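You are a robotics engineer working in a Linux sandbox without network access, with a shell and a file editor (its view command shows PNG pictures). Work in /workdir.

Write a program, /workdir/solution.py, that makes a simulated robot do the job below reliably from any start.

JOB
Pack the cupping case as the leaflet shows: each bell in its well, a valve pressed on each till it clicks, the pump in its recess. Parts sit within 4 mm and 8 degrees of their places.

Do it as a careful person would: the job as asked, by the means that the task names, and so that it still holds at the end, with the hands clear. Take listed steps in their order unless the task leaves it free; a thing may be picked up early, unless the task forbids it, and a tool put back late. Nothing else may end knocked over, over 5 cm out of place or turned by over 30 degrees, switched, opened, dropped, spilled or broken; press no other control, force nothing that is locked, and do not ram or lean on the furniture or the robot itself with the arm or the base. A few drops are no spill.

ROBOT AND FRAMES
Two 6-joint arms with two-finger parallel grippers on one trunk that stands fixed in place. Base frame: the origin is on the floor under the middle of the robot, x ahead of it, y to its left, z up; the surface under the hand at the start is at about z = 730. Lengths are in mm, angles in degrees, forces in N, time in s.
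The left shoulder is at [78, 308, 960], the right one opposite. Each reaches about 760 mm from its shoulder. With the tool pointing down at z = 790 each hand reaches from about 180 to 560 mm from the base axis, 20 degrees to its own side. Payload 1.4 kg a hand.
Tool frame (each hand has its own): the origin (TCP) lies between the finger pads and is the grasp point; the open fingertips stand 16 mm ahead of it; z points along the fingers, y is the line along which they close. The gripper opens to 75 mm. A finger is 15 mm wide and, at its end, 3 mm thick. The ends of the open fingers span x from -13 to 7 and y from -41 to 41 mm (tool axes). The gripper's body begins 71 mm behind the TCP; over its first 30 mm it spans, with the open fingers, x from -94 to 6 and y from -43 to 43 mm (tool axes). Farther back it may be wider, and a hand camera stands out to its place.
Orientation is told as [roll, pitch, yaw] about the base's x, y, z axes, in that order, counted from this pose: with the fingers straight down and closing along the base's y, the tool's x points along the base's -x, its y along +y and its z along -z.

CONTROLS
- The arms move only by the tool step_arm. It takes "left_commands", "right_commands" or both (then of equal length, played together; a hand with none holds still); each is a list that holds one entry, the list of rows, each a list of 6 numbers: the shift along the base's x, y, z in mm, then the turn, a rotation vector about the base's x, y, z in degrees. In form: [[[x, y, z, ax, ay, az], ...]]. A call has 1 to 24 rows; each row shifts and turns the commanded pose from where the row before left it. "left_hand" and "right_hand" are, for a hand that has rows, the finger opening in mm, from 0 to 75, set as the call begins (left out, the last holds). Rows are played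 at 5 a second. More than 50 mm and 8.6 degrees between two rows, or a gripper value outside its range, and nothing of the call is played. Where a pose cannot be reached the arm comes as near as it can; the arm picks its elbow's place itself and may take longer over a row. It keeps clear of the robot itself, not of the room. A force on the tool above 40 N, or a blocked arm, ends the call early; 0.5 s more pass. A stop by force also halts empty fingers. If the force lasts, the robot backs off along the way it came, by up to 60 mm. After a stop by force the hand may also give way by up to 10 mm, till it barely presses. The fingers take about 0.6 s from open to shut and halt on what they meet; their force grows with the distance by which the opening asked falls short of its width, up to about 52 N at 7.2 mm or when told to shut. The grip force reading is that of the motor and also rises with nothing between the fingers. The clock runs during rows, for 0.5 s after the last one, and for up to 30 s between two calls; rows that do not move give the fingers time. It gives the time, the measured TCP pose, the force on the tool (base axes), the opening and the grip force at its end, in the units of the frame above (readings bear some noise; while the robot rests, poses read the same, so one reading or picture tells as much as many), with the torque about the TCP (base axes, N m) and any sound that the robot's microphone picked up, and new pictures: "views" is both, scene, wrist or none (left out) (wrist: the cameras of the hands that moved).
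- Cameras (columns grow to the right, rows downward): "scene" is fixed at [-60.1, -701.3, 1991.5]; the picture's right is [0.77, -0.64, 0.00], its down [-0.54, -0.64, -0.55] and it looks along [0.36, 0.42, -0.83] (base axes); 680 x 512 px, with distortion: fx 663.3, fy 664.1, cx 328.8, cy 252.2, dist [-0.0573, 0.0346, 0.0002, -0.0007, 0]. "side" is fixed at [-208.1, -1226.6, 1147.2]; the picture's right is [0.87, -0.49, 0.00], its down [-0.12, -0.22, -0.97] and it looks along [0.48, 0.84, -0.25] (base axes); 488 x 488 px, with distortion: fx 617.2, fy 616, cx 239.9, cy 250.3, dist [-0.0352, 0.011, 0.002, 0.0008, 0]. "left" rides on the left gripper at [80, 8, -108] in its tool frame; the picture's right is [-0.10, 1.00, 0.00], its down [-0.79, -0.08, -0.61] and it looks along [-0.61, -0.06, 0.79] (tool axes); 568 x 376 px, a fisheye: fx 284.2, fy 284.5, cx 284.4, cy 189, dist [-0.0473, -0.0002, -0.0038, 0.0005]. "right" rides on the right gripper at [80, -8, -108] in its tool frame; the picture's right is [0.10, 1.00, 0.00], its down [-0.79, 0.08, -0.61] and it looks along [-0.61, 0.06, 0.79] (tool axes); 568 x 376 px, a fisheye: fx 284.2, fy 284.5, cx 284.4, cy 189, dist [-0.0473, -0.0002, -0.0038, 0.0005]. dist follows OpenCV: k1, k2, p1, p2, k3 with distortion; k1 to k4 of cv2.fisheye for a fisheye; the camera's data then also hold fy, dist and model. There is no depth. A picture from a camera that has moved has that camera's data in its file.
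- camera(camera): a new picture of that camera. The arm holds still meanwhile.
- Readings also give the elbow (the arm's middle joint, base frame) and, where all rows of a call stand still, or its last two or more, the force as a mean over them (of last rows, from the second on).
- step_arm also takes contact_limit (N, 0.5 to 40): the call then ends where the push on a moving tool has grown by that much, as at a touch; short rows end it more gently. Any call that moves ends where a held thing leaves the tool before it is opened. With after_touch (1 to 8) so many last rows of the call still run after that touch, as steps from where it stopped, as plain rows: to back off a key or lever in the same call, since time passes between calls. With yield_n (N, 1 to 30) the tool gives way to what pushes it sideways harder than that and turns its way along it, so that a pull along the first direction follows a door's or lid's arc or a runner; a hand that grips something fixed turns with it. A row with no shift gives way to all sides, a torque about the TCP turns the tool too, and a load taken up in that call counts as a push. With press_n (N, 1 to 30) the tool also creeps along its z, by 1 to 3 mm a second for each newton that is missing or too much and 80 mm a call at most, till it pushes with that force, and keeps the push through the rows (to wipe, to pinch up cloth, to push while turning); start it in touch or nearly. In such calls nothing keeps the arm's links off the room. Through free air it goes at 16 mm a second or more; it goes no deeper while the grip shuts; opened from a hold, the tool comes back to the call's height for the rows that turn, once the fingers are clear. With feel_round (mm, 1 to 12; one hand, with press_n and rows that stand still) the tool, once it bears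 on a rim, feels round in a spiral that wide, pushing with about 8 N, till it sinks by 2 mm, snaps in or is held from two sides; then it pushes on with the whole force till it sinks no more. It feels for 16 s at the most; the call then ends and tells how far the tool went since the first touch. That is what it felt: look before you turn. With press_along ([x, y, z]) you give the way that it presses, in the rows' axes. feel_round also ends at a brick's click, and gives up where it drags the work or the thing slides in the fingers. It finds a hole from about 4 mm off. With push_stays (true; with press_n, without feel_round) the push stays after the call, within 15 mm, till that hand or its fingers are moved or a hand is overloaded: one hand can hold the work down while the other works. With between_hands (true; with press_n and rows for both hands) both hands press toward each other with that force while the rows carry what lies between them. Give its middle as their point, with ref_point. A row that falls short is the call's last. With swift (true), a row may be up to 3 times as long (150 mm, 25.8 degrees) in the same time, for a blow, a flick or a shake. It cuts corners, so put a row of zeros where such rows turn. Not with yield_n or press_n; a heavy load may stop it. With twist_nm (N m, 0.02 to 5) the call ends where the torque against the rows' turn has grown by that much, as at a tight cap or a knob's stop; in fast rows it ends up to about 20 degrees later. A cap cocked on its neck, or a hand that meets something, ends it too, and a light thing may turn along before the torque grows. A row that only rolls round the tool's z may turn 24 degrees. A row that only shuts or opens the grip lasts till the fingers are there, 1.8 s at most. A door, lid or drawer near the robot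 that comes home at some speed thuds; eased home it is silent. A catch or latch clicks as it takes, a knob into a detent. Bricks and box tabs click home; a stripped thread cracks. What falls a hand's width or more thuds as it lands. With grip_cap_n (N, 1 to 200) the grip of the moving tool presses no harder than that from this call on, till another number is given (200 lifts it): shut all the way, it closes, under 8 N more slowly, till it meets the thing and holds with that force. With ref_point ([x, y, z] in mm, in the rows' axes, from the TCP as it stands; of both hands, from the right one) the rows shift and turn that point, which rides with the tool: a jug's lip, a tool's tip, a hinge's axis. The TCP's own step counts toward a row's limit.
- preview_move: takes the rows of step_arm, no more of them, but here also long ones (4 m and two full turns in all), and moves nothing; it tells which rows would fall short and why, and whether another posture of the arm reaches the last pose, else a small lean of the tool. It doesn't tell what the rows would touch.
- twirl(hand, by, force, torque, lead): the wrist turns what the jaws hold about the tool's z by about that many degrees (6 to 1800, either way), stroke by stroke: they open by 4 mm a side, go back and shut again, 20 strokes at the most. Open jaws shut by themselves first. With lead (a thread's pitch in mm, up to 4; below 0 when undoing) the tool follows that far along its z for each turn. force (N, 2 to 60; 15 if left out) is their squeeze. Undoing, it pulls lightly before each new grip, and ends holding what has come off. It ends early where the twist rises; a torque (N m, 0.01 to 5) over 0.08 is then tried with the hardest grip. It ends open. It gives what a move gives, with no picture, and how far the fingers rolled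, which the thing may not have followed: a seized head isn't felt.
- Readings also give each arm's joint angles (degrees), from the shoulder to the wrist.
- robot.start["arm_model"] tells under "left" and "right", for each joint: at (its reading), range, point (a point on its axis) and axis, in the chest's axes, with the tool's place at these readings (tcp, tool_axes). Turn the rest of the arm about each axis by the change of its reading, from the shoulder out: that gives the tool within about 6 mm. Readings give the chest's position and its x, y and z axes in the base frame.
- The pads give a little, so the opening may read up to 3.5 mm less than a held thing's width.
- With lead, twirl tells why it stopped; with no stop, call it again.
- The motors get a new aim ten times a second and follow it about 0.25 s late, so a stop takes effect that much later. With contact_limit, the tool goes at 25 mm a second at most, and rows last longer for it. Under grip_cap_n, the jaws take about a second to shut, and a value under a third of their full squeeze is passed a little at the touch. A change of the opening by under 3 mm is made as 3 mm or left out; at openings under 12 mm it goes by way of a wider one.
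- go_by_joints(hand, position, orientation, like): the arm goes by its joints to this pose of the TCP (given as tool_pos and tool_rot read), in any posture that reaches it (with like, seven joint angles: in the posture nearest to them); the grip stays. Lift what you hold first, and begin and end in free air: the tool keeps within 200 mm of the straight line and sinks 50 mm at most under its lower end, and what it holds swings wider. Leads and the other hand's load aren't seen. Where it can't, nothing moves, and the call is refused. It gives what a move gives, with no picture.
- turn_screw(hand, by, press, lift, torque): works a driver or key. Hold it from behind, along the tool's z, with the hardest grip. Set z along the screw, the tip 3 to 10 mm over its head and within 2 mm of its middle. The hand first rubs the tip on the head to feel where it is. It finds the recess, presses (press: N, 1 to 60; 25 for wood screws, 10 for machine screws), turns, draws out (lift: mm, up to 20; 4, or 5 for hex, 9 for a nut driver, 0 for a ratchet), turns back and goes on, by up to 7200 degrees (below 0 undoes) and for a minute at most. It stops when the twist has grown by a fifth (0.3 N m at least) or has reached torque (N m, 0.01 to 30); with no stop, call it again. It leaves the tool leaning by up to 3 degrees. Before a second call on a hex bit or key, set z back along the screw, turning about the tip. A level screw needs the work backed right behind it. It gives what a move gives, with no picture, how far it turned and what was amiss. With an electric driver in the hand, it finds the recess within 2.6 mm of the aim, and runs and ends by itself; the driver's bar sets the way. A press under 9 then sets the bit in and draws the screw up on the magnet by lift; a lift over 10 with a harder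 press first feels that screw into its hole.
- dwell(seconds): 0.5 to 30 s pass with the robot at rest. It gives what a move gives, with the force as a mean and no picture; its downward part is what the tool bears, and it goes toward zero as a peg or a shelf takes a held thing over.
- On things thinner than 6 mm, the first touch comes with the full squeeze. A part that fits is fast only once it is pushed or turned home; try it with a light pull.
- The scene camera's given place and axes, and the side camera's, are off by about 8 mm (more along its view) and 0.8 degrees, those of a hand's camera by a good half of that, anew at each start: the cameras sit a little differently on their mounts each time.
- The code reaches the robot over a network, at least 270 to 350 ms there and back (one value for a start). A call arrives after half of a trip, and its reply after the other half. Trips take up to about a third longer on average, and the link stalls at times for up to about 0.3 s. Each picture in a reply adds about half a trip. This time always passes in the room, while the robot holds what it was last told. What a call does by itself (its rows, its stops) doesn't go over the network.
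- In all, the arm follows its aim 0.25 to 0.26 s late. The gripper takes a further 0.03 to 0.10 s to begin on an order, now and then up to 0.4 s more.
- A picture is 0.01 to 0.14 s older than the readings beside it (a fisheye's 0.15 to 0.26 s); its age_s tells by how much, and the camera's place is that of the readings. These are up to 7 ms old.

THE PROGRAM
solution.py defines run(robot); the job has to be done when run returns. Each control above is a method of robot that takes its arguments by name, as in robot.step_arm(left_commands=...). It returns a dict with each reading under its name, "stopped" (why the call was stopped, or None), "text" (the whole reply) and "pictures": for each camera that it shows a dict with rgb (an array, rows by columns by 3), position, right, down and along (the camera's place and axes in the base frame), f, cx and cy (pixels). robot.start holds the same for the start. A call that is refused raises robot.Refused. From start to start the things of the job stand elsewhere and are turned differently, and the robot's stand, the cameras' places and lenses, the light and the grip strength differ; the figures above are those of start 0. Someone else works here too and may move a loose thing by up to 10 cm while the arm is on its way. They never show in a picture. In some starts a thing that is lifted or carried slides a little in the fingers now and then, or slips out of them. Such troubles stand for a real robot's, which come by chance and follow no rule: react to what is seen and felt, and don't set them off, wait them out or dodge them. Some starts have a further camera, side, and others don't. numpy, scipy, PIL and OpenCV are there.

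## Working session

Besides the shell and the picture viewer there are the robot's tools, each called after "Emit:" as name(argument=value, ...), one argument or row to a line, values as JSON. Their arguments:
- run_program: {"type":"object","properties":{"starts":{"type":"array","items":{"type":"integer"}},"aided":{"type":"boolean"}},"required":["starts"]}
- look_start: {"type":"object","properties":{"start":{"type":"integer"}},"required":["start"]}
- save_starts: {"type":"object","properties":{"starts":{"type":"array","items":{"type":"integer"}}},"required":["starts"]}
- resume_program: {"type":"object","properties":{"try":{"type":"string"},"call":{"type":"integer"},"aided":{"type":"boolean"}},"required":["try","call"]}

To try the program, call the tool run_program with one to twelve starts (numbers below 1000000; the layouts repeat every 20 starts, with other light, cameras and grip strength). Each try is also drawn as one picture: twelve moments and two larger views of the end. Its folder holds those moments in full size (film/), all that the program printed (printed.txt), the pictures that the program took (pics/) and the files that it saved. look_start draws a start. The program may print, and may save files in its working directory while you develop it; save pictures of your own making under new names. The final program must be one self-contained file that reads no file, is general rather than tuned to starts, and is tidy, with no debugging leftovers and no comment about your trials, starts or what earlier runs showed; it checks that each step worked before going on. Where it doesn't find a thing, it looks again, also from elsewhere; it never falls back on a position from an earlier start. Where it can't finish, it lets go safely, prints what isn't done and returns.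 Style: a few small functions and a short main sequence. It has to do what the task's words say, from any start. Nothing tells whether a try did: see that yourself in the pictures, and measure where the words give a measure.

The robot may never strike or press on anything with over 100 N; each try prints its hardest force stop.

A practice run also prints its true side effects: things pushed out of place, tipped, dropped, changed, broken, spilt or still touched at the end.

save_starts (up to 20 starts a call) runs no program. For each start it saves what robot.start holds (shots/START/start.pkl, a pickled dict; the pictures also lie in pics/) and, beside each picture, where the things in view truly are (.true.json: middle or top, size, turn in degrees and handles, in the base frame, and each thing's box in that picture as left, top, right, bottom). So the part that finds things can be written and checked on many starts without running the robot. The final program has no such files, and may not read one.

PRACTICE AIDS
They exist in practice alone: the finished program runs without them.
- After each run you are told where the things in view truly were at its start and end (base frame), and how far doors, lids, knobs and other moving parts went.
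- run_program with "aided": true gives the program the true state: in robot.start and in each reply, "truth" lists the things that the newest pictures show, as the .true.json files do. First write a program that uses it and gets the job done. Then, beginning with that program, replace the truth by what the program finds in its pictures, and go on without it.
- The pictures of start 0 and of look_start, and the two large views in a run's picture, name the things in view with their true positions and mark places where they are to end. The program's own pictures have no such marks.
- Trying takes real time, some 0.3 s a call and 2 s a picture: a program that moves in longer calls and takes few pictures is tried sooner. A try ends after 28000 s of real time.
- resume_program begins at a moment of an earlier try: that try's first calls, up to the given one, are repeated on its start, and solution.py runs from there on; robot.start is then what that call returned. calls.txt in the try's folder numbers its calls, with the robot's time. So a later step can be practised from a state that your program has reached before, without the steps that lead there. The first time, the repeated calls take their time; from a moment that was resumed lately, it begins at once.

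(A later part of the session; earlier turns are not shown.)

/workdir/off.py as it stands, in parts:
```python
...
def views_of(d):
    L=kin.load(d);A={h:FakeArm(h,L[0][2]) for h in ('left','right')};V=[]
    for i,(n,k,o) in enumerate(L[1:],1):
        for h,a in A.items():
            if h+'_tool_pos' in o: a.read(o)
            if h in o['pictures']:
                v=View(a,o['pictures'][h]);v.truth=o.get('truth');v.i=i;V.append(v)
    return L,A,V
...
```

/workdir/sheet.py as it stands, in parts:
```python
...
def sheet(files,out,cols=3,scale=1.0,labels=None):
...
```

```bash
cd /workdir && ls -la . src runs && cat src/p1.py
```

```text
.:
total 161768
drwxr-xr-x  9 agent agent      4096 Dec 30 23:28 .
drwxr-xr-x 22 root  root       4096 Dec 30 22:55 ..
drwxr-xr-x  2 agent agent      4096 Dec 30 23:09 __pycache__
-rw-r--r--  1 agent agent  63037132 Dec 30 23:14 an1.pkl
-rw-r--r--  1 agent agent       609 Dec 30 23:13 an1.py
-rw-r--r--  1 agent agent       583 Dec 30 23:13 an2.py
-rw-r--r--  1 agent agent      1258 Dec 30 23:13 an3.py
-rw-r--r--  1 agent agent      1539 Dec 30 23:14 an4.py
-rw-r--r--  1 agent agent      4288 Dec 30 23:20 an5.py
-rw-r--r--  1 agent agent 102474155 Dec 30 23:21 an6.pkl
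-rw-r--r--  1 agent agent       742 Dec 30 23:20 an6.py
-rw-r--r--  1 agent agent      2259 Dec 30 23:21 an7.py
-rw-r--r--  1 agent agent        28 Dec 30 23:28 build.sh
-rw-r--r--  1 agent agent      4237 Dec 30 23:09 kin.py
-rw-r--r--  1 agent agent     16075 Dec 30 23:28 main.py
-rw-r--r--  1 agent agent      6773 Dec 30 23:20 mount.pkl
-rw-r--r--  1 agent agent       966 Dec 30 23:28 off.py
drwxr-xr-x  2 agent agent      4096 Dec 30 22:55 pics
drwxr-xr-x 16 agent agent      4096 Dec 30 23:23 runs
-rw-r--r--  1 agent agent       690 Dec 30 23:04 sheet.py
drwxr-xr-x 22 agent agent      4096 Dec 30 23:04 shots
-rw-r--r--  1 agent agent      1661 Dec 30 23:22 solution.py
drwxr-xr-x  2 agent agent      4096 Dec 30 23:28 src
drwxr-xr-x  3 agent agent      4096 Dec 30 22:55 start0
-rw-r--r--  1 agent agent       862 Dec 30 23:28 t1.py
drwxr-xr-x  2 agent agent      4096 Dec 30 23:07 v
-rw-r--r--  1 agent agent      4611 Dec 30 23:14 vis.py

runs:
total 64
drwxr-xr-x 16 agent agent 4096 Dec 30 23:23 .
drwxr-xr-x  9 agent agent 4096 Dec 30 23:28 ..
drwxr-xr-x  3 agent agent 4096 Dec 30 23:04 002_start1
drwxr-xr-x  4 agent agent 4096 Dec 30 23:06 003_start0
drwxr-xr-x  4 agent agent 4096 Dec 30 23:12 004_start0
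drwxr-xr-x  4 agent agent 4096 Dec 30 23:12 004_start16
drwxr-xr-x  4 agent agent 4096 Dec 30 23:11 004_start9
drwxr-xr-x  4 agent agent 4096 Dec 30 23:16 005_start1
drwxr-xr-x  4 agent agent 4096 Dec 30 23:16 005_start12
drwxr-xr-x  4 agent agent 4096 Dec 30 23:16 005_start7
drwxr-xr-x  4 agent agent 4096 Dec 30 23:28 006_start13
drwxr-xr-x  4 agent agent 4096 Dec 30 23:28 006_start14
drwxr-xr-x  4 agent agent 4096 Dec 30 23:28 006_start17
drwxr-xr-x  4 agent agent 4096 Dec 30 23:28 006_start2
drwxr-xr-x  4 agent agent 4096 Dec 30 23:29 006_start5
drwxr-xr-x  4 agent agent 4096 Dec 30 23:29 006_start8

src:
total 28
drwxr-xr-x 2 agent agent  4096 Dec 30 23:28 .
drwxr-xr-x 9 agent agent  4096 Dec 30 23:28 ..
-rw-r--r-- 1 agent agent  5877 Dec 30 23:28 p1.py
-rw-r--r-- 1 agent agent 10198 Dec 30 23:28 p2.py
"""Pack the cupping case: the bells by size, then a valve on each bell, then the pump.

The hand cameras first measure each arm's errors against the case and map the table. Every part is
then looked at again just before it is gripped, in the fingers, and after it has been put down.
Lengths are in mm, angles in degrees, forces in N; poses are 4 x 4 matrices in the base frame.
"""
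from collections import namedtuple
from dataclasses import dataclass
from functools import cached_property

import cv2
import numpy as np
from numpy.linalg import inv, norm
from scipy.ndimage import gaussian_filter1d, map_coordinates
from scipy.optimize import least_squares
from scipy.spatial.transform import Rotation

X, Y, Z = np.eye(3)
TABLE, TRAY, FOAM = 730., 734., 756.  # heights of the table, a tray's floor and the case's foam


# ---------------------------------------------------------------- poses

def turn(axis, angle=1.):
    """Rotation matrices for the rotation vectors axis * angle."""
    v = np.asarray(axis, float) * np.asarray(angle, float)[..., None]
    return Rotation.from_rotvec(v.reshape(-1, 3), degrees=True).as_matrix().reshape(v.shape + (3,))


def pose(R=np.eye(3), p=(0, 0, 0)):
    T = np.zeros(np.broadcast_shapes(np.shape(R)[:-2], np.shape(p)[:-1]) + (4, 4))
    T[..., :3, :3], T[..., :3, 3], T[..., 3, 3] = R, p, 1
    return T


def apply(T, points):
    return np.asarray(points, float) @ np.swapaxes(T[..., :3, :3], -1, -2) + T[..., None, :3, 3]


def moved(T, step):
    """T shifted by step[:3] and, if given, turned about its origin by step[3:], in base axes."""
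    step = np.asarray(step, float)
    R = turn(step[..., 3:]) if step.shape[-1] > 3 else np.eye(3)
    return pose(R @ T[..., :3, :3], T[..., :3, 3] + step[..., :3])


def between(A, B):
    """The step that moves A to B."""
    R = B[..., :3, :3] @ np.swapaxes(A[..., :3, :3], -1, -2)
    w = Rotation.from_matrix(R.reshape(-1, 3, 3)).as_rotvec(degrees=True).reshape(R.shape[:-1])
    return np.concatenate([B[..., :3, 3] - A[..., :3, 3], w], -1)


def unit(v):
    return v / (norm(v, axis=-1, keepdims=True) + 1e-12)


def grid(*ranges):
    """All combinations of the ranges, one array for each."""
    return [g.ravel() for g in np.meshgrid(*ranges, indexing='ij')]


def ring(radius, z, n=32):
    return turn(Z, np.arange(n) * 360 / n) @ [radius, 0, z]


def along(corners, spacing):
    """Points on a polyline, and its direction at each."""
    corners = np.asarray(corners, float)
    legs = np.diff(corners, axis=0)
    counts = np.maximum(1, np.round(norm(legs, axis=1) / spacing)).astype(int)
    leg = np.repeat(np.arange(len(legs)), counts)
    share = np.concatenate([(np.arange(n) + .5) / n for n in counts])
    return corners[leg] + legs[leg] * share[:, None], unit(legs[leg])


# ---------------------------------------------------------------- the arm's geometry

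DOWN = np.diag([-1., 1., -1.])  # the tool's axes with the fingers straight down
LINKS = np.array([[0, 0, 0], [20, 0, 0], [0, 0, 264], [245, 0, 60], [0, 0, -74], [0, 0, 0],
                  [-44, 0, -166.3]])
JOINT_AXES = np.array([Z, Y, Y, Y, X, Z, 0 * Z])
JOINT_LOW = np.array([-100, -60, -57, -178, -80, -118])
JOINT_HIGH = np.array([100, 118, 85, -2, 80, 118])
# Likely size of an arm's errors, link by link: shift, turn, then the joint's sag and play.
ERROR_SIZE = np.array([[1.5, 1.5, 1.5, .4, .4, 1, 0, .2], [.7, .5, .7, .15, 3, .15, .15, .05],
                       [.7, .5, .7, .15, 3, .15, .3, .05], [.7, .5, .7, .15, 3, .15, .4, .07],
                       [.5, .5, .7, 2, .15, .15, .4, .07], [.5, .5, .5, .15, .15, 2, 0, .05],
                       [1, .5, 1, .15, .15, .1, 0, 0]])
NO_ERRORS = np.zeros_like(ERROR_SIZE)


def forward(base, q, errors=NO_ERRORS, play=np.zeros(6)):
    """The tool's pose at joint angles q; play is the way each joint turned last."""
    q = np.array(q, float)
    lean = np.radians(np.cumsum(q[..., 1:4], -1))
    q[..., 1:4] += errors[1:4, 6] * np.stack(
        [7 * np.sin(lean[..., 0]), 5 * np.cos(lean[..., 1]), -2 * np.sin(lean[..., 2])], -1)
    q += errors[:6, 7] * play
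    T = pose(p=base)
    for k, link in enumerate(LINKS):
        R = turn(JOINT_AXES[k], q[..., k]) if k < 6 else DOWN
        T = T @ pose(turn(errors[k, 3:6]) @ R, link + errors[k, :3])
    return T


def inverse(base, T):
    """Joint angles for the tool poses T; the elbow is straight where they are too far."""
    M = T[..., :3, :3] @ DOWN
    wrist = T[..., :3, 3] - M @ LINKS[6] - base
    heading = np.arctan2(wrist[..., 1], wrist[..., 0])
    M = turn(Z, -np.degrees(heading)) @ M
    pitch = np.arctan2(M[..., 0, 2], M[..., 2, 2])
    out = norm(wrist[..., :2], axis=-1) - LINKS[1, 0] - LINKS[4, 2] * np.sin(pitch)
    up = wrist[..., 2] - LINKS[4, 2] * np.cos(pitch)
    upper, fore = norm(LINKS[2:4], axis=1)
    bend = np.arccos(np.clip((out**2 + up**2 - upper**2 - fore**2) / (2 * upper * fore), -1, 1))
    shoulder = np.arctan2(out, up) - np.arctan2(fore * np.sin(bend), upper + fore * np.cos(bend))
    elbow = bend - np.arctan2(LINKS[3, 0], LINKS[3, 2])
    return np.degrees(np.stack([heading, shoulder, elbow, pitch - shoulder - elbow,
                                -np.arcsin(np.clip(M[..., 1, 2], -1, 1)),
                                np.arctan2(M[..., 1, 0], M[..., 1, 1])], -1))


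def aim(p, heading, lean=0., roll=0.):
    """Tool pose at p whose fingers lean from straight down toward the heading."""
    return pose(turn(Z, heading) @ turn(-Y, lean) @ turn(X, roll) @ DOWN, p)


# Silhouette of a finger as the hand camera sees it; y counts from the pad's face.
FINGER = np.array([[-50, 2, -34], [-8.2, -.25, 13.6], [4.3, .45, 16.6], [5, 2.7, 15.4],
                   [4.7, 7.6, -11], [4.9, 24.9, -53]])


def both_fingers(points, width):
    side = np.asarray(points, float) + [0, width / 2, 0]
    return side, side[::-1] * [1, -1, 1]
```

```bash
cd /workdir && cat src/p2.py && cat off.py t1.py build.sh
```

```text
# ---------------------------------------------------------------- pictures

class View:
    """A hand camera's picture with the arm's state when it was taken."""

    def __init__(self, arm, picture):
        self.arm, self.picture = arm, picture
        self.q, self.play, self.width = arm.q, arm.play, arm.width
        self.settle()

    def settle(self):
        """Work out the camera's pose from what is now known of the arm."""
        self.tool = forward(self.arm.base, self.q, self.arm.errors, self.play)
        self.pose = self.tool @ self.arm.mount
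        self.__dict__.pop('maps', None)

    def project(self, points):
        camera = self.picture
        p = (points - self.pose[:3, 3]) @ self.pose[:3, :3]
        r = np.hypot(p[..., 0], p[..., 1]) + 1e-9
        angle = np.arctan2(r, p[..., 2])
        bent = angle * np.polyval([*camera['dist'][::-1], 1], np.minimum(angle, 1.3)**2) / r
        return p[..., :2] * bent[..., None] * [camera['f'], camera['fy']] + [camera['cx'], camera['cy']]

    @cached_property
    def clear(self):
        """The pixels that show the room, not the gripper or the lens's rim."""
        camera = self.picture
        rows, columns = np.indices(camera['rgb'].shape[:2])
        hidden = np.uint8(np.hypot(columns - camera['cx'], rows - camera['cy']) > .99 * camera['f'])
        root = [[5, 26, -58], [5, 26, -130], [5, -self.width / 2, -130], [5, -self.width / 2, -56],
                [-70, 2, -56]]
        for finger in both_fingers(np.vstack([FINGER, root, FINGER[:1]]), self.width):
            outline = self.project(apply(self.tool, along(finger, 2)[0]))
            cv2.fillPoly(hidden, [np.int32(outline.round())], 1)
        return cv2.dilate(hidden, np.ones((3, 3))) == 0

    @cached_property
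    def maps(self):
        """Brightness and white-balanced hues; not a number where the room is hidden."""
        rgb = self.picture['rgb'].astype(np.float32)
        r, g, b = np.moveaxis(np.log(rgb / self.arm.white.astype(np.float32) + 12), 2, 0)
        maps = {'light': rgb.mean(2) / 150, 'blue': 3 * (b - r), 'green': 3 * (g - (r + b) / 2),
                'yellow': np.clip(2 - 2 * np.exp(b - g), .75, None)}
        return {name: np.where(self.clear, image, np.nan) for name, image in maps.items()}


def sample(image, pixels):
    return map_coordinates(image, [pixels[..., 1], pixels[..., 0]], order=1, cval=np.nan)


# A stretch of a thing's outline: points and their directions, in the thing's frame. Left of it,
# as the camera sees it, the named map is higher (sign 1), lower (-1) or just different (0).
Edge = namedtuple('Edge', 'points directions map sign')


def trace(view, T, edge, reach):
    """Search the picture across an edge.

    Returns the points whose edge was found, their pixels' normals and offsets, and how many
    points were in sight.
    """
    points = apply(T, edge.points)
    pixels = view.project(points)
    tangent = unit(view.project(apply(T, edge.points + .3 * edge.directions)) - pixels)
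    normals = tangent[:, ::-1] * [1, -1]
    steps = np.arange(-reach - 2, reach + 2.1, .5)
    profile = sample(view.maps[edge.map], pixels[:, None] + normals[:, None] * steps[:, None])
    slope = 2 * gaussian_filter1d(profile, 1.5, order=1, truncate=2.5)
    in_sight = np.isfinite(slope[:, len(steps) // 2])
    slope = np.nan_to_num(slope * edge.sign if edge.sign else abs(slope))
    best = 3 + (slope * (1 - .5 * (steps / (reach + 2))**2))[:, 3:-3].argmax(1)
    rows = np.arange(len(best))
    best += slope[rows[:, None], best[:, None] + [-1, 0, 1]].argmax(1) - 1
    before, peak, after = slope[rows[:, None], best[:, None] + [-1, 0, 1]].T
    found = in_sight & (peak > .05) & (peak >= np.maximum(before, after)) & (before * after > 0)
    offsets = steps[best] + .25 * (before - after) / np.minimum(before - 2 * peak + after, -1e-9)
    offsets += .23 * edge.sign * (edge.map == 'light')  # gamma shifts an edge toward its dark side
    return points[found], normals[found], offsets[found], in_sight.sum()


Fit = namedtuple('Fit', 'pose spread matched share')


def fit(views, edges, T, sigma, reaches=(6, 4, 2.5, 2)):
    """Refine a thing's pose until edges(eye) lies on the edges in the pictures.

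    sigma is how far the pose may be off, for the six parts of a step, or their covariance.
    """
    prior = inv(np.diag(np.square(sigma)) if np.ndim(sigma) == 1 else sigma)
    start, nudges = T, .01 * np.eye(6)
    for reach in reaches:
        slopes, offsets, in_sight = [np.zeros((0, 6))], [np.zeros(0)], 0
        for view in views:
            for edge in edges((inv(T) @ view.pose)[:3, 3]):
                points, normals, found, count = trace(view, T, edge, reach)
                shifts = view.project(apply(moved(T, nudges) @ inv(T), points)) - view.project(points)
                slopes.append(100 * (shifts * normals).sum(2).T)
                offsets.append(found)
                in_sight += count
        slopes, offsets, step = np.vstack(slopes), np.concatenate(offsets), np.zeros(6)
        for scale in np.geomspace(reach, max(.5, reach / 5), 6):
            weights = 2 / (1 + ((offsets - slopes @ step) / scale)**2)**1.5
            spread = inv(slopes.T * weights @ slopes + prior)
            step = spread @ (slopes.T * weights @ offsets + prior @ between(T, start))
        T = moved(T, step)
    matched = int((abs(offsets - slopes @ step) < .9).sum())
    return Fit(T, spread, matched, matched / max(in_sight, 1))


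# ---------------------------------------------------------------- the case

WELLS = [(size, np.array([x, y, 0.])) for size, x, y in [
    ('large', -35, 72), ('large', 35, 72), ('large', 105, 72), ('medium', -105, 72),
    ('medium', 35, 2), ('medium', 105, 2), ('small', -105, 2), ('small', -35, 2)]]
RADII = {'large': 27, 'medium': 22, 'small': 17}  # of the bells' lips
RECESS = np.array([[x, y - 72, 0] for x, y in [
    (-102.1, -17.5), (76.1, -17.5), (76.1, -29.5), (100.5, -29.5), (100.5, 29.5), (76.1, 29.5),
    (76.1, 17.5), (-102.1, 17.5), (-102.1, -17.5)]])
CASE_SIZE = np.array([290, 225])


def case_edges(eye=None):
    """The rims of the wells and of the recess, all darker inside."""
    rims = [(centre + ring(RADII[size] + 1.15, 0), np.cross(Z, ring(1, 0))) for size, centre in WELLS]
    return [Edge(*map(np.vstack, zip(*rims, along(RECESS, 6))), 'light', -1)]


def fit_case(view, T, rough=False):
    """The case's pose as this picture shows it, or None."""
    sigma = [15, 15, 15, 3, 3, 4] if rough else [4, 4, 2, .5, .5, 1]
    found = fit([view], case_edges, T, sigma, (14, 11, 8, 6, 4, 2.5, 2) if rough else (6, 4, 2.5, 2))
    return found if found.matched > 70 and found.share > .75 else None


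def search_case(view):
    """Look for the case all over a picture, by its rims as they would look from above."""
    cell, half = 4, 40
    xs, ys = np.arange(80, 800, cell), np.arange(-500, 500, cell)
    ground = np.stack(np.meshgrid(xs, ys, [FOAM], indexing='ij'), -1)[:, :, 0]
    slopes = np.nan_to_num(np.dstack(np.gradient(sample(view.maps['light'], view.project(ground)))))
    slopes = cv2.GaussianBlur(np.float32(slopes / (norm(slopes, axis=2)[..., None] + .1)), (0, 0), 1)
    rims, guesses = case_edges()[0], []
    for heading in range(0, 360, 4):
        R = turn(Z, heading)
        template = np.zeros((2 * half + 1, 2 * half + 1, 2), np.float32)
        i, j = np.int32(np.round(rims.points @ R.T / cell))[:, :2].T + half
        np.add.at(template, (i, j), (np.cross(rims.directions, Z) @ R.T)[:, :2])
        _, score, _, (j, i) = cv2.minMaxLoc(cv2.matchTemplate(slopes, template, cv2.TM_CCORR))
        guesses.append((score, pose(R, ground[i + half, j + half])))
    fits = [fit_case(view, T, rough=True) for _, T in sorted(guesses, key=lambda g: -g[0])[:6]]
    return max(filter(None, fits), key=lambda found: found.matched, default=None)


# ---------------------------------------------------------------- calibration

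def find_mount(arm, views):
    """Find where the camera sits on the hand from the open fingers' silhouettes."""
    brightest = np.max([view.picture['rgb'] for view in views], 0)
    view = View(arm, dict(views[-1].picture, rgb=brightest))
    view.maps = {'light': np.minimum(brightest.mean(2), 130) / 150}
    edges = [Edge(*along(finger, 3), 'light', 1) for finger in both_fingers(FINGER, arm.width)]
    to_camera = [Edge(apply(inv(arm.mount), edge.points), edge.directions @ arm.mount[:3, :3],
                      *edge[2:]) for edge in edges]
    found = fit([view], lambda eye: to_camera, view.pose, [4, 4, 4, .3, .3, .3],
                (24, 20, 16, 10, 6, 4, 2.5, 2))
    if found.share < .6:
        raise Unfinished(f'the {arm.side} camera does not show its fingers')
    arm.mount = inv(found.pose) @ view.tool @ arm.mount @ inv(inv(view.pose) @ view.tool @ arm.mount)
    arm.mount = inv(view.tool) @ view.pose @ inv(found.pose) @ view.pose


def calibrate(arms, sightings):
    """Fit the arms' errors so that all sightings agree on one level case; returns its pose."""
    first = sightings[0][1].pose
    first = pose(turn(Z, np.degrees(np.arctan2(first[1, 0], first[0, 0]))), [*first[:2, 3], FOAM])
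    noise = np.diag([.5, .5, .5, .1, .1, .1])**2
    groups = [[np.array(column) for column in zip(*[
        (view.q, view.play, inv(view.tool) @ found.pose, inv(np.linalg.cholesky(found.spread + noise)))
        for view, found in sightings if view.arm is arm])] for arm in arms]

    def unpack(x):
        return moved(first, [x[0], x[1], 0, 0, 0, x[2]]), x[3:].reshape(-1, *ERROR_SIZE.shape) * ERROR_SIZE

    def misfit(x):
        case, errors = unpack(x)
        gaps = [weights @ between(case, forward(arm.base, q, error, play) @ seen)[..., None]
                for arm, error, (q, play, seen, weights) in zip(arms, errors, groups)]
        return np.concatenate([x[3:], *[gap.ravel() for gap in gaps]])

    x = least_squares(misfit, np.zeros(3 + len(arms) * ERROR_SIZE.size), loss='soft_l1', f_scale=3,
                      diff_step=1e-4, ftol=1e-3).x
    case, errors = unpack(x)
    for arm, error in zip(arms, errors):
        arm.errors = error
    return case


class Unfinished(Exception):
    """The job cannot go on."""
"""offline helpers"""
from main import *
import kin,pickle,glob,os
from sheet import sheet
np.set_printoptions(precision=2,suppress=True,linewidth=170)
class FakeArm:
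    def __init__(s,side,o):
        s.side=side;s.base=kin.BASE[side];s.errors=NO_ERRORS;s.play=np.zeros(6);s.white=np.ones(3);s.q=None
        s.mount=inv(kin.tool(o,side))@kin.campose(o['pictures'][side]);s.read(o)
    def read(s,o):
        q=inverse(s.base,kin.tool(o,s.side))
        if s.q is not None:s.play=np.clip(s.play+(q-s.q)/.2,-1,1)
        s.q=q;s.width=o[s.side+'_gripper_width']
def views_of(d):
    L=kin.load(d);A={h:FakeArm(h,L[0][2]) for h in ('left','right')};V=[]
    for i,(n,k,o) in enumerate(L[1:],1):
        for h,a in A.items():
            if h+'_tool_pos' in o: a.read(o)
            if h in o['pictures']:
                v=View(a,o['pictures'][h]);v.truth=o.get('truth');v.i=i;V.append(v)
    return L,A,V
def tpose(t):
    return pose(turn(Z,t['yaw']),t['centre'])
from off import *
import time
M=pickle.load(open('mount.pkl','rb'))
for d in sorted(glob.glob('runs/006_start*')):
    L,A,V=views_of(d);s=int(d.split('start')[1]);t0=time.time()
    sv={h:[v for v in V if v.arm is a] for h,a in A.items()}
    for h,a in A.items():
        a.width=sv[h][0].width;find_mount(a,sv[h][:6]);print(s,h,between(M[s,h],a.mount))
    for v in V:v.settle();v.__dict__.pop('clear',None)
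    S=[]
    for h in A:
        f=[search_case(v) for v in sv[h][:13]]
        print('   ',[x and (x.matched,round(x.share,2)) for x in f]);S+=[(v,x) for v,x in zip(sv[h],f) if x]
    t1=time.time();K=calibrate(list(A.values()),S)
    c=[t for t in L[0][2]['truth'] if t['name']=='cupping case'][0]
    print('   case',between(tpose(c),K),t1-t0,time.time()-t1)
    pickle.dump(({h:(a.mount,a.errors) for h,a in A.items()},K),open(d+'/cal.pkl','wb'))
cat src/p[0-9].py > main.py
```

```bash
cd /workdir && cat kin.py && cat solution.py && cat sheet.py
```

```text
import numpy as np, cv2, pickle
from scipy.spatial.transform import Rotation as Rot
np.set_printoptions(precision=2,suppress=True,linewidth=170)
DOWN=np.diag([-1.,1.,-1.])
inv=np.linalg.inv
def rpy(r,p,y): return Rot.from_euler('xyz',[r,p,y],degrees=True).as_matrix()@DOWN
def pose(R,p):
    T=np.eye(4);T[:3,:3]=R;T[:3,3]=p;return T
def rv(v): return Rot.from_rotvec(np.asarray(v,float),degrees=True).as_matrix()
def se3(v): return pose(rv(v[3:]),v[:3])
def log6(T): return np.r_[T[:3,3],Rot.from_matrix(T[:3,:3]).as_rotvec(degrees=True)]
BASE={'left':np.array([60.,300,960]),'right':np.array([60.,-300,960])}
OFF=np.array([[0,0,0],[20,0,0],[0,0,264],[245,0,60],[0,0,-74],[0,0,0],[-44,0,-166.3]])
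AX=np.eye(3)[[2,1,1,1,0,2]]
LO=np.array([-140,-88,-88,-178,-88,-118.]);HI=np.array([140,118,85,-2,88,118.])
def frames(h,a):
    T=pose(np.eye(3),BASE[h]);F=[]
    for k in range(6):
        T=T@pose(rv(AX[k]*a[k]),OFF[k]);F.append(T)
    F.append(T@pose(DOWN,OFF[6]));return F
def fk(h,a): return frames(h,a)[-1]
def ik(h,T):
    M=T[:3,:3]@DOWN;W=T[:3,3]-M@OFF[6]-BASE[h]
    a1=np.arctan2(W[1],W[0]);M=rv([0,0,-np.degrees(a1)])@M
    a5=-np.arcsin(M[1,2]);f=np.arctan2(M[0,2],M[2,2]);a6=np.arctan2(M[1,0],M[1,1])
    r=np.hypot(W[0],W[1])-20+74*np.sin(f);z=W[2]+74*np.cos(f)
    l1,l2=264,np.hypot(245,60);d=np.hypot(r,z)
    c=(d*d-l1*l1-l2*l2)/(2*l1*l2)
    if abs(c)>1: return None
    e=np.arccos(c);a2=np.arctan2(r,z)-np.arctan2(l2*np.sin(e),l1+l2*c);a3=e-np.arctan2(245,60)
    return np.degrees([a1,a2,a3,f-a2-a3,a5,a6])
def ok(h,T,m=3):
    a=ik(h,T)
    return a is not None and (a>LO+m).all() and (a<HI-m).all() and a[2]>-76.2+18
def tool(o,h): return pose(rpy(*o[h+'_tool_rot']),o[h+'_tool_pos'])
def lean(p,yaw,pitch,roll=0):
    return pose(rv([0,0,yaw])@rv([0,-pitch,0])@rv([roll,0,0])@DOWN,p)
def campose(pic):
    R=np.array([pic['right'],pic['down'],pic['along']],float).T
    u,_,v=np.linalg.svd(R);return pose(u@v,pic['position'])
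class Log:
    def __init__(s,robot):
        s.r=robot;s.start=robot.start;s.Refused=robot.Refused;s.f=open('log.pkl','wb');s.put('start',{},robot.start)
    def put(s,n,k,o):
        o=dict(o);o['pictures']={c:dict(p,rgb=cv2.imencode('.png',p['rgb'])[1]) for c,p in (o.get('pictures') or {}).items()}
        pickle.dump((n,k,o),s.f);s.f.flush()
    def __getattr__(s,n):
        def f(**k):
            o=getattr(s.r,n)(**k);s.put(n,k,o);return o
        return f
def load(d):
    L=[];f=open(d+'/log.pkl','rb')
    while True:
        try:n,k,o=pickle.load(f)
        except EOFError:return L
        for p in o['pictures'].values():p['rgb']=cv2.imdecode(p['rgb'],1)
        L.append((n,k,o))
class Arm:
    def __init__(s,robot,h):
        s.r=robot;s.h=h;s.o=robot.start;s.T=tool(s.o,h)
    def path(s,Ts,settle=2,hand=None,**k):
        rows=[];P=s.T
        for T in Ts:
            rows.append(list(np.r_[T[:3,3]-P[:3,3],Rot.from_matrix(T[:3,:3]@P[:3,:3].T).as_rotvec(degrees=True)]));P=T
        rows+=[[0.]*6]*settle
        while rows:
            a={s.h+'_commands':[rows[:24]]};rows=rows[24:]
            if hand is not None:a[s.h+'_hand']=hand
            kk=dict(k)
            if rows: kk.pop('views',None)
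            s.o=s.r.step_arm(**a,**kk);s.T=tool(s.o,s.h)
            if s.o['stopped']: print('STOPPED',s.o['stopped']);break
        return s.o
    def go(s,T,step=35,**k):
        a,b=ik(s.h,s.T),ik(s.h,T)
        for n in range(1,99):
            Ts=[s.T]+[fk(s.h,a+(b-a)*(i+1)/n) for i in range(n)]
            if all(np.linalg.norm(d[:3])<step and np.linalg.norm(d[3:])<8 for d in (log6(inv(A)@B) for A,B in zip(Ts,Ts[1:]))):break
        return s.path(Ts[1:],**k)
    def line(s,T,step=20,**k):
        d=T[:3,3]-s.T[:3,3];w=Rot.from_matrix(T[:3,:3]@s.T[:3,:3].T).as_rotvec(degrees=True)
        n=int(max(1,np.ceil(np.linalg.norm(d)/step),np.ceil(np.linalg.norm(w)/6)))
        return s.path([pose(rv(w*(i+1)/n)@s.T[:3,:3],s.T[:3,3]+d*(i+1)/n) for i in range(n)],**k)
    def say(s,m=''):
        o,h=s.o,s.h;print(m,o['t'],o[h+'_tool_pos'],o[h+'_tool_rot'],'F',o[h+'_ft_force'],'w',o[h+'_gripper_width'],o[h+'_grasp_force'],o['stopped'],[l for l in o['text'].split('\n') if not l.startswith(('left_','right_','t:','chest')) and 'allow a turn' not in l])
import sys; sys.path.insert(0,'/workdir')
from kin import *
def polar(h,az,r,z,l,yaw=0):
    s=1 if h=='right' else -1
    return lean(BASE[h]*[1,1,0]+rv([0,0,s*az])@[r,0,z],s*(az+yaw),l)
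def run(robot):
    robot=Log(robot)
    tr=robot.start['truth']
    c=np.array([t for t in tr if t['name']=='cupping case'][0]['centre'])
    A={h:Arm(robot,h) for h in ('left','right')}
    for h in A: A[h].go(polar(h,-35,230,960,0))
    rng=np.random.default_rng(1)
    for h in A:
        a=A[h]
        for v in ((-35,230,960,0),(-28,400,950,8),(0,400,950,8),(0,210,960,0),(40,250,960,0),(30,400,950,8)):
            a.go(polar(h,*v),views='wrist')
        b=c-BASE[h];y=np.degrees(np.arctan2(b[1],b[0]));u=rv([0,0,y])
        for dx,dy,z,yaw,l,ro in ((-40,60,860,-50,0,0),(-20,0,850,-80,20,0),(-60,-60,860,-20,25,12),(0,0,850,0,10,-12),(-80,0,850,20,-20,0),(-20,-60,860,50,0,0),(-20,0,850,80,-20,0)):
            for back in range(0,300,10):
                T=lean(np.r_[c[:2],z]+u@[dx-back,dy,0],y+yaw,l,ro)
                if ok(h,T,6):break
            a.go(T,views='wrist')
        th=[t for t in tr if ('bell' in t['name'])==(h=='left') and 'case' not in t['name']]
        for t in th[:7]:
            b=t['centre']-BASE[h];y=np.degrees(np.arctan2(b[1],b[0]))
            for _ in range(200):
                T=lean(t['centre'][:2]+[860 if h=='left' else 830],y+rng.uniform(-90,90),rng.uniform(-25,35))
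                if ok(h,T,6):
                    if h=='left' and T[1,3]>robot.start['truth'][0]['centre'][1]+430 or T[0,3]<250: break
                    a.go(T,views='wrist',hand=75 if h=='left' else 35);break
        a.go(polar(h,-35,230,960,0),hand=75)
import cv2,numpy as np,sys
def sheet(files,out,cols=3,scale=1.0,labels=None):
    ims=[cv2.imread(f) if isinstance(f,str) else f for f in files]
    if scale!=1: ims=[cv2.resize(i,None,fx=scale,fy=scale,interpolation=cv2.INTER_CUBIC if scale>1 else cv2.INTER_AREA) for i in ims]
    h=max(i.shape[0] for i in ims);w=max(i.shape[1] for i in ims)
    rows=(len(ims)+cols-1)//cols
    S=np.zeros((rows*h,cols*w,3),np.uint8)
    for k,i in enumerate(ims):
        r,c=divmod(k,cols);S[r*h:r*h+i.shape[0],c*w:c*w+i.shape[1]]=i
        if labels: cv2.putText(S,str(labels[k]),(c*w+3,r*h+14),0,0.5,(0,0,0),3);cv2.putText(S,str(labels[k]),(c*w+3,r*h+14),0,0.5,(0,255,255),1)
    cv2.imwrite(out,S)
```

```bash
cd /workdir && cat > s1.py <<'E'
from off import *
import sys
d='runs/006_start'+sys.argv[1]
L,A,V=views_of(d)
h=sys.argv[2]
vs=[v for v in V if v.arm.side==h]
idx=[int(i) for i in sys.argv[3].split(',')]
sheet([vs[i].picture['rgb'][...,::-1] for i in idx if i<len(vs)],'v/a.png',3,labels=idx)
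print(len(vs))
for t in L[0][2]['truth']: print(t)
E
python s1.py 2 left 0,1,2,3,4,5,13,14,15 | cut -c1-260; cp v/a.png v/b.png; python s1.py 2 right 0,1,2,3,4,5,13,14,15 >/dev/null; ls start0/pics
```

```text
20
{'name': 'cupping case', 'centre': [518.0, -46.0, 744.0], 'size': [290.0, 225.0, 28.0], 'yaw': 95.0, 'tilt': 0, 'foot_top_z': [730.0, 758.0]}
{'name': 'medium cupping bell', 'centre': [434.0, 289.0, 766.0], 'size': [44.0, 44.0, 64.0], 'yaw': 43.0, 'tilt': 0, 'foot_top_z': [734.0, 798.0]}
{'name': 'large cupping bell', 'centre': [331.0, 154.0, 766.0], 'size': [54.0, 54.0, 64.0], 'yaw': 178.0, 'tilt': 0, 'foot_top_z': [734.0, 798.0]}
{'name': 'large cupping bell', 'centre': [550.0, 341.0, 766.0], 'size': [54.0, 54.0, 64.0], 'yaw': 0.0, 'tilt': 0, 'foot_top_z': [734.0, 798.0]}
{'name': 'large cupping bell', 'centre': [410.0, 171.0, 766.0], 'size': [54.0, 54.0, 64.0], 'yaw': 87.0, 'tilt': 0, 'foot_top_z': [734.0, 798.0]}
{'name': 'small cupping bell', 'centre': [538.0, 157.0, 766.0], 'size': [34.0, 34.0, 64.0], 'yaw': 167.0, 'tilt': 0, 'foot_top_z': [734.0, 798.0]}
{'name': 'small cupping bell', 'centre': [313.0, 355.0, 766.0], 'size': [34.0, 34.0, 64.0], 'yaw': 118.0, 'tilt': 0, 'foot_top_z': [734.0, 798.0]}
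{'name': 'medium cupping bell', 'centre': [550.0, 255.0, 766.0], 'size': [44.0, 44.0, 64.0], 'yaw': 0.0, 'tilt': 0, 'foot_top_z': [734.0, 798.0]}
{'name': 'medium cupping bell', 'centre': [474.0, 432.0, 762.0], 'size': [44.0, 44.0, 64.0], 'yaw': 31.0, 'tilt': 0, 'foot_top_z': [730.0, 794.0]}
{'name': 'hand pump', 'centre': [365.0, -356.0, 750.0], 'size': [198.0, 56.0, 32.0], 'yaw': 86.0, 'tilt': 0, 'foot_top_z': [734.0, 766.0]}
{'name': 'cup valve', 'centre': [345.0, -95.0, 738.0], 'size': [17.0, 17.0, 23.0], 'yaw': 110.0, 'tilt': 90, 'foot_top_z': [730.0, 747.0]}
{'name': 'cup valve', 'centre': [553.0, -270.0, 742.0], 'size': [17.0, 17.0, 23.0], 'yaw': 91.0, 'tilt': 90, 'foot_top_z': [734.0, 751.0]}
{'name': 'cup valve', 'centre': [528.0, -400.0, 742.0], 'size': [17.0, 17.0, 23.0], 'yaw': 170.0, 'tilt': 90, 'foot_top_z': [734.0, 751.0]}
{'name': 'cup valve', 'centre': [541.0, -468.0, 742.0], 'size': [17.0, 17.0, 23.0], 'yaw': -23.0, 'tilt': 90, 'foot_top_z': [734.0, 751.0]}
{'name': 'cup valve', 'centre': [306.0, -306.0, 742.0], 'size': [17.0, 17.0, 23.0], 'yaw': 92.0, 'tilt': 90, 'foot_top_z': [734.0, 751.0]}
{'name': 'cup valve', 'centre': [430.0, -256.0, 742.0], 'size': [17.0, 17.0, 23.0], 'yaw': -138.0, 'tilt': 90, 'foot_top_z': [734.0, 751.0]}
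000_left.json
000_left.png
000_right.json
000_right.png
000_scene.json
000_scene.png
000_side.json
000_side.png
```

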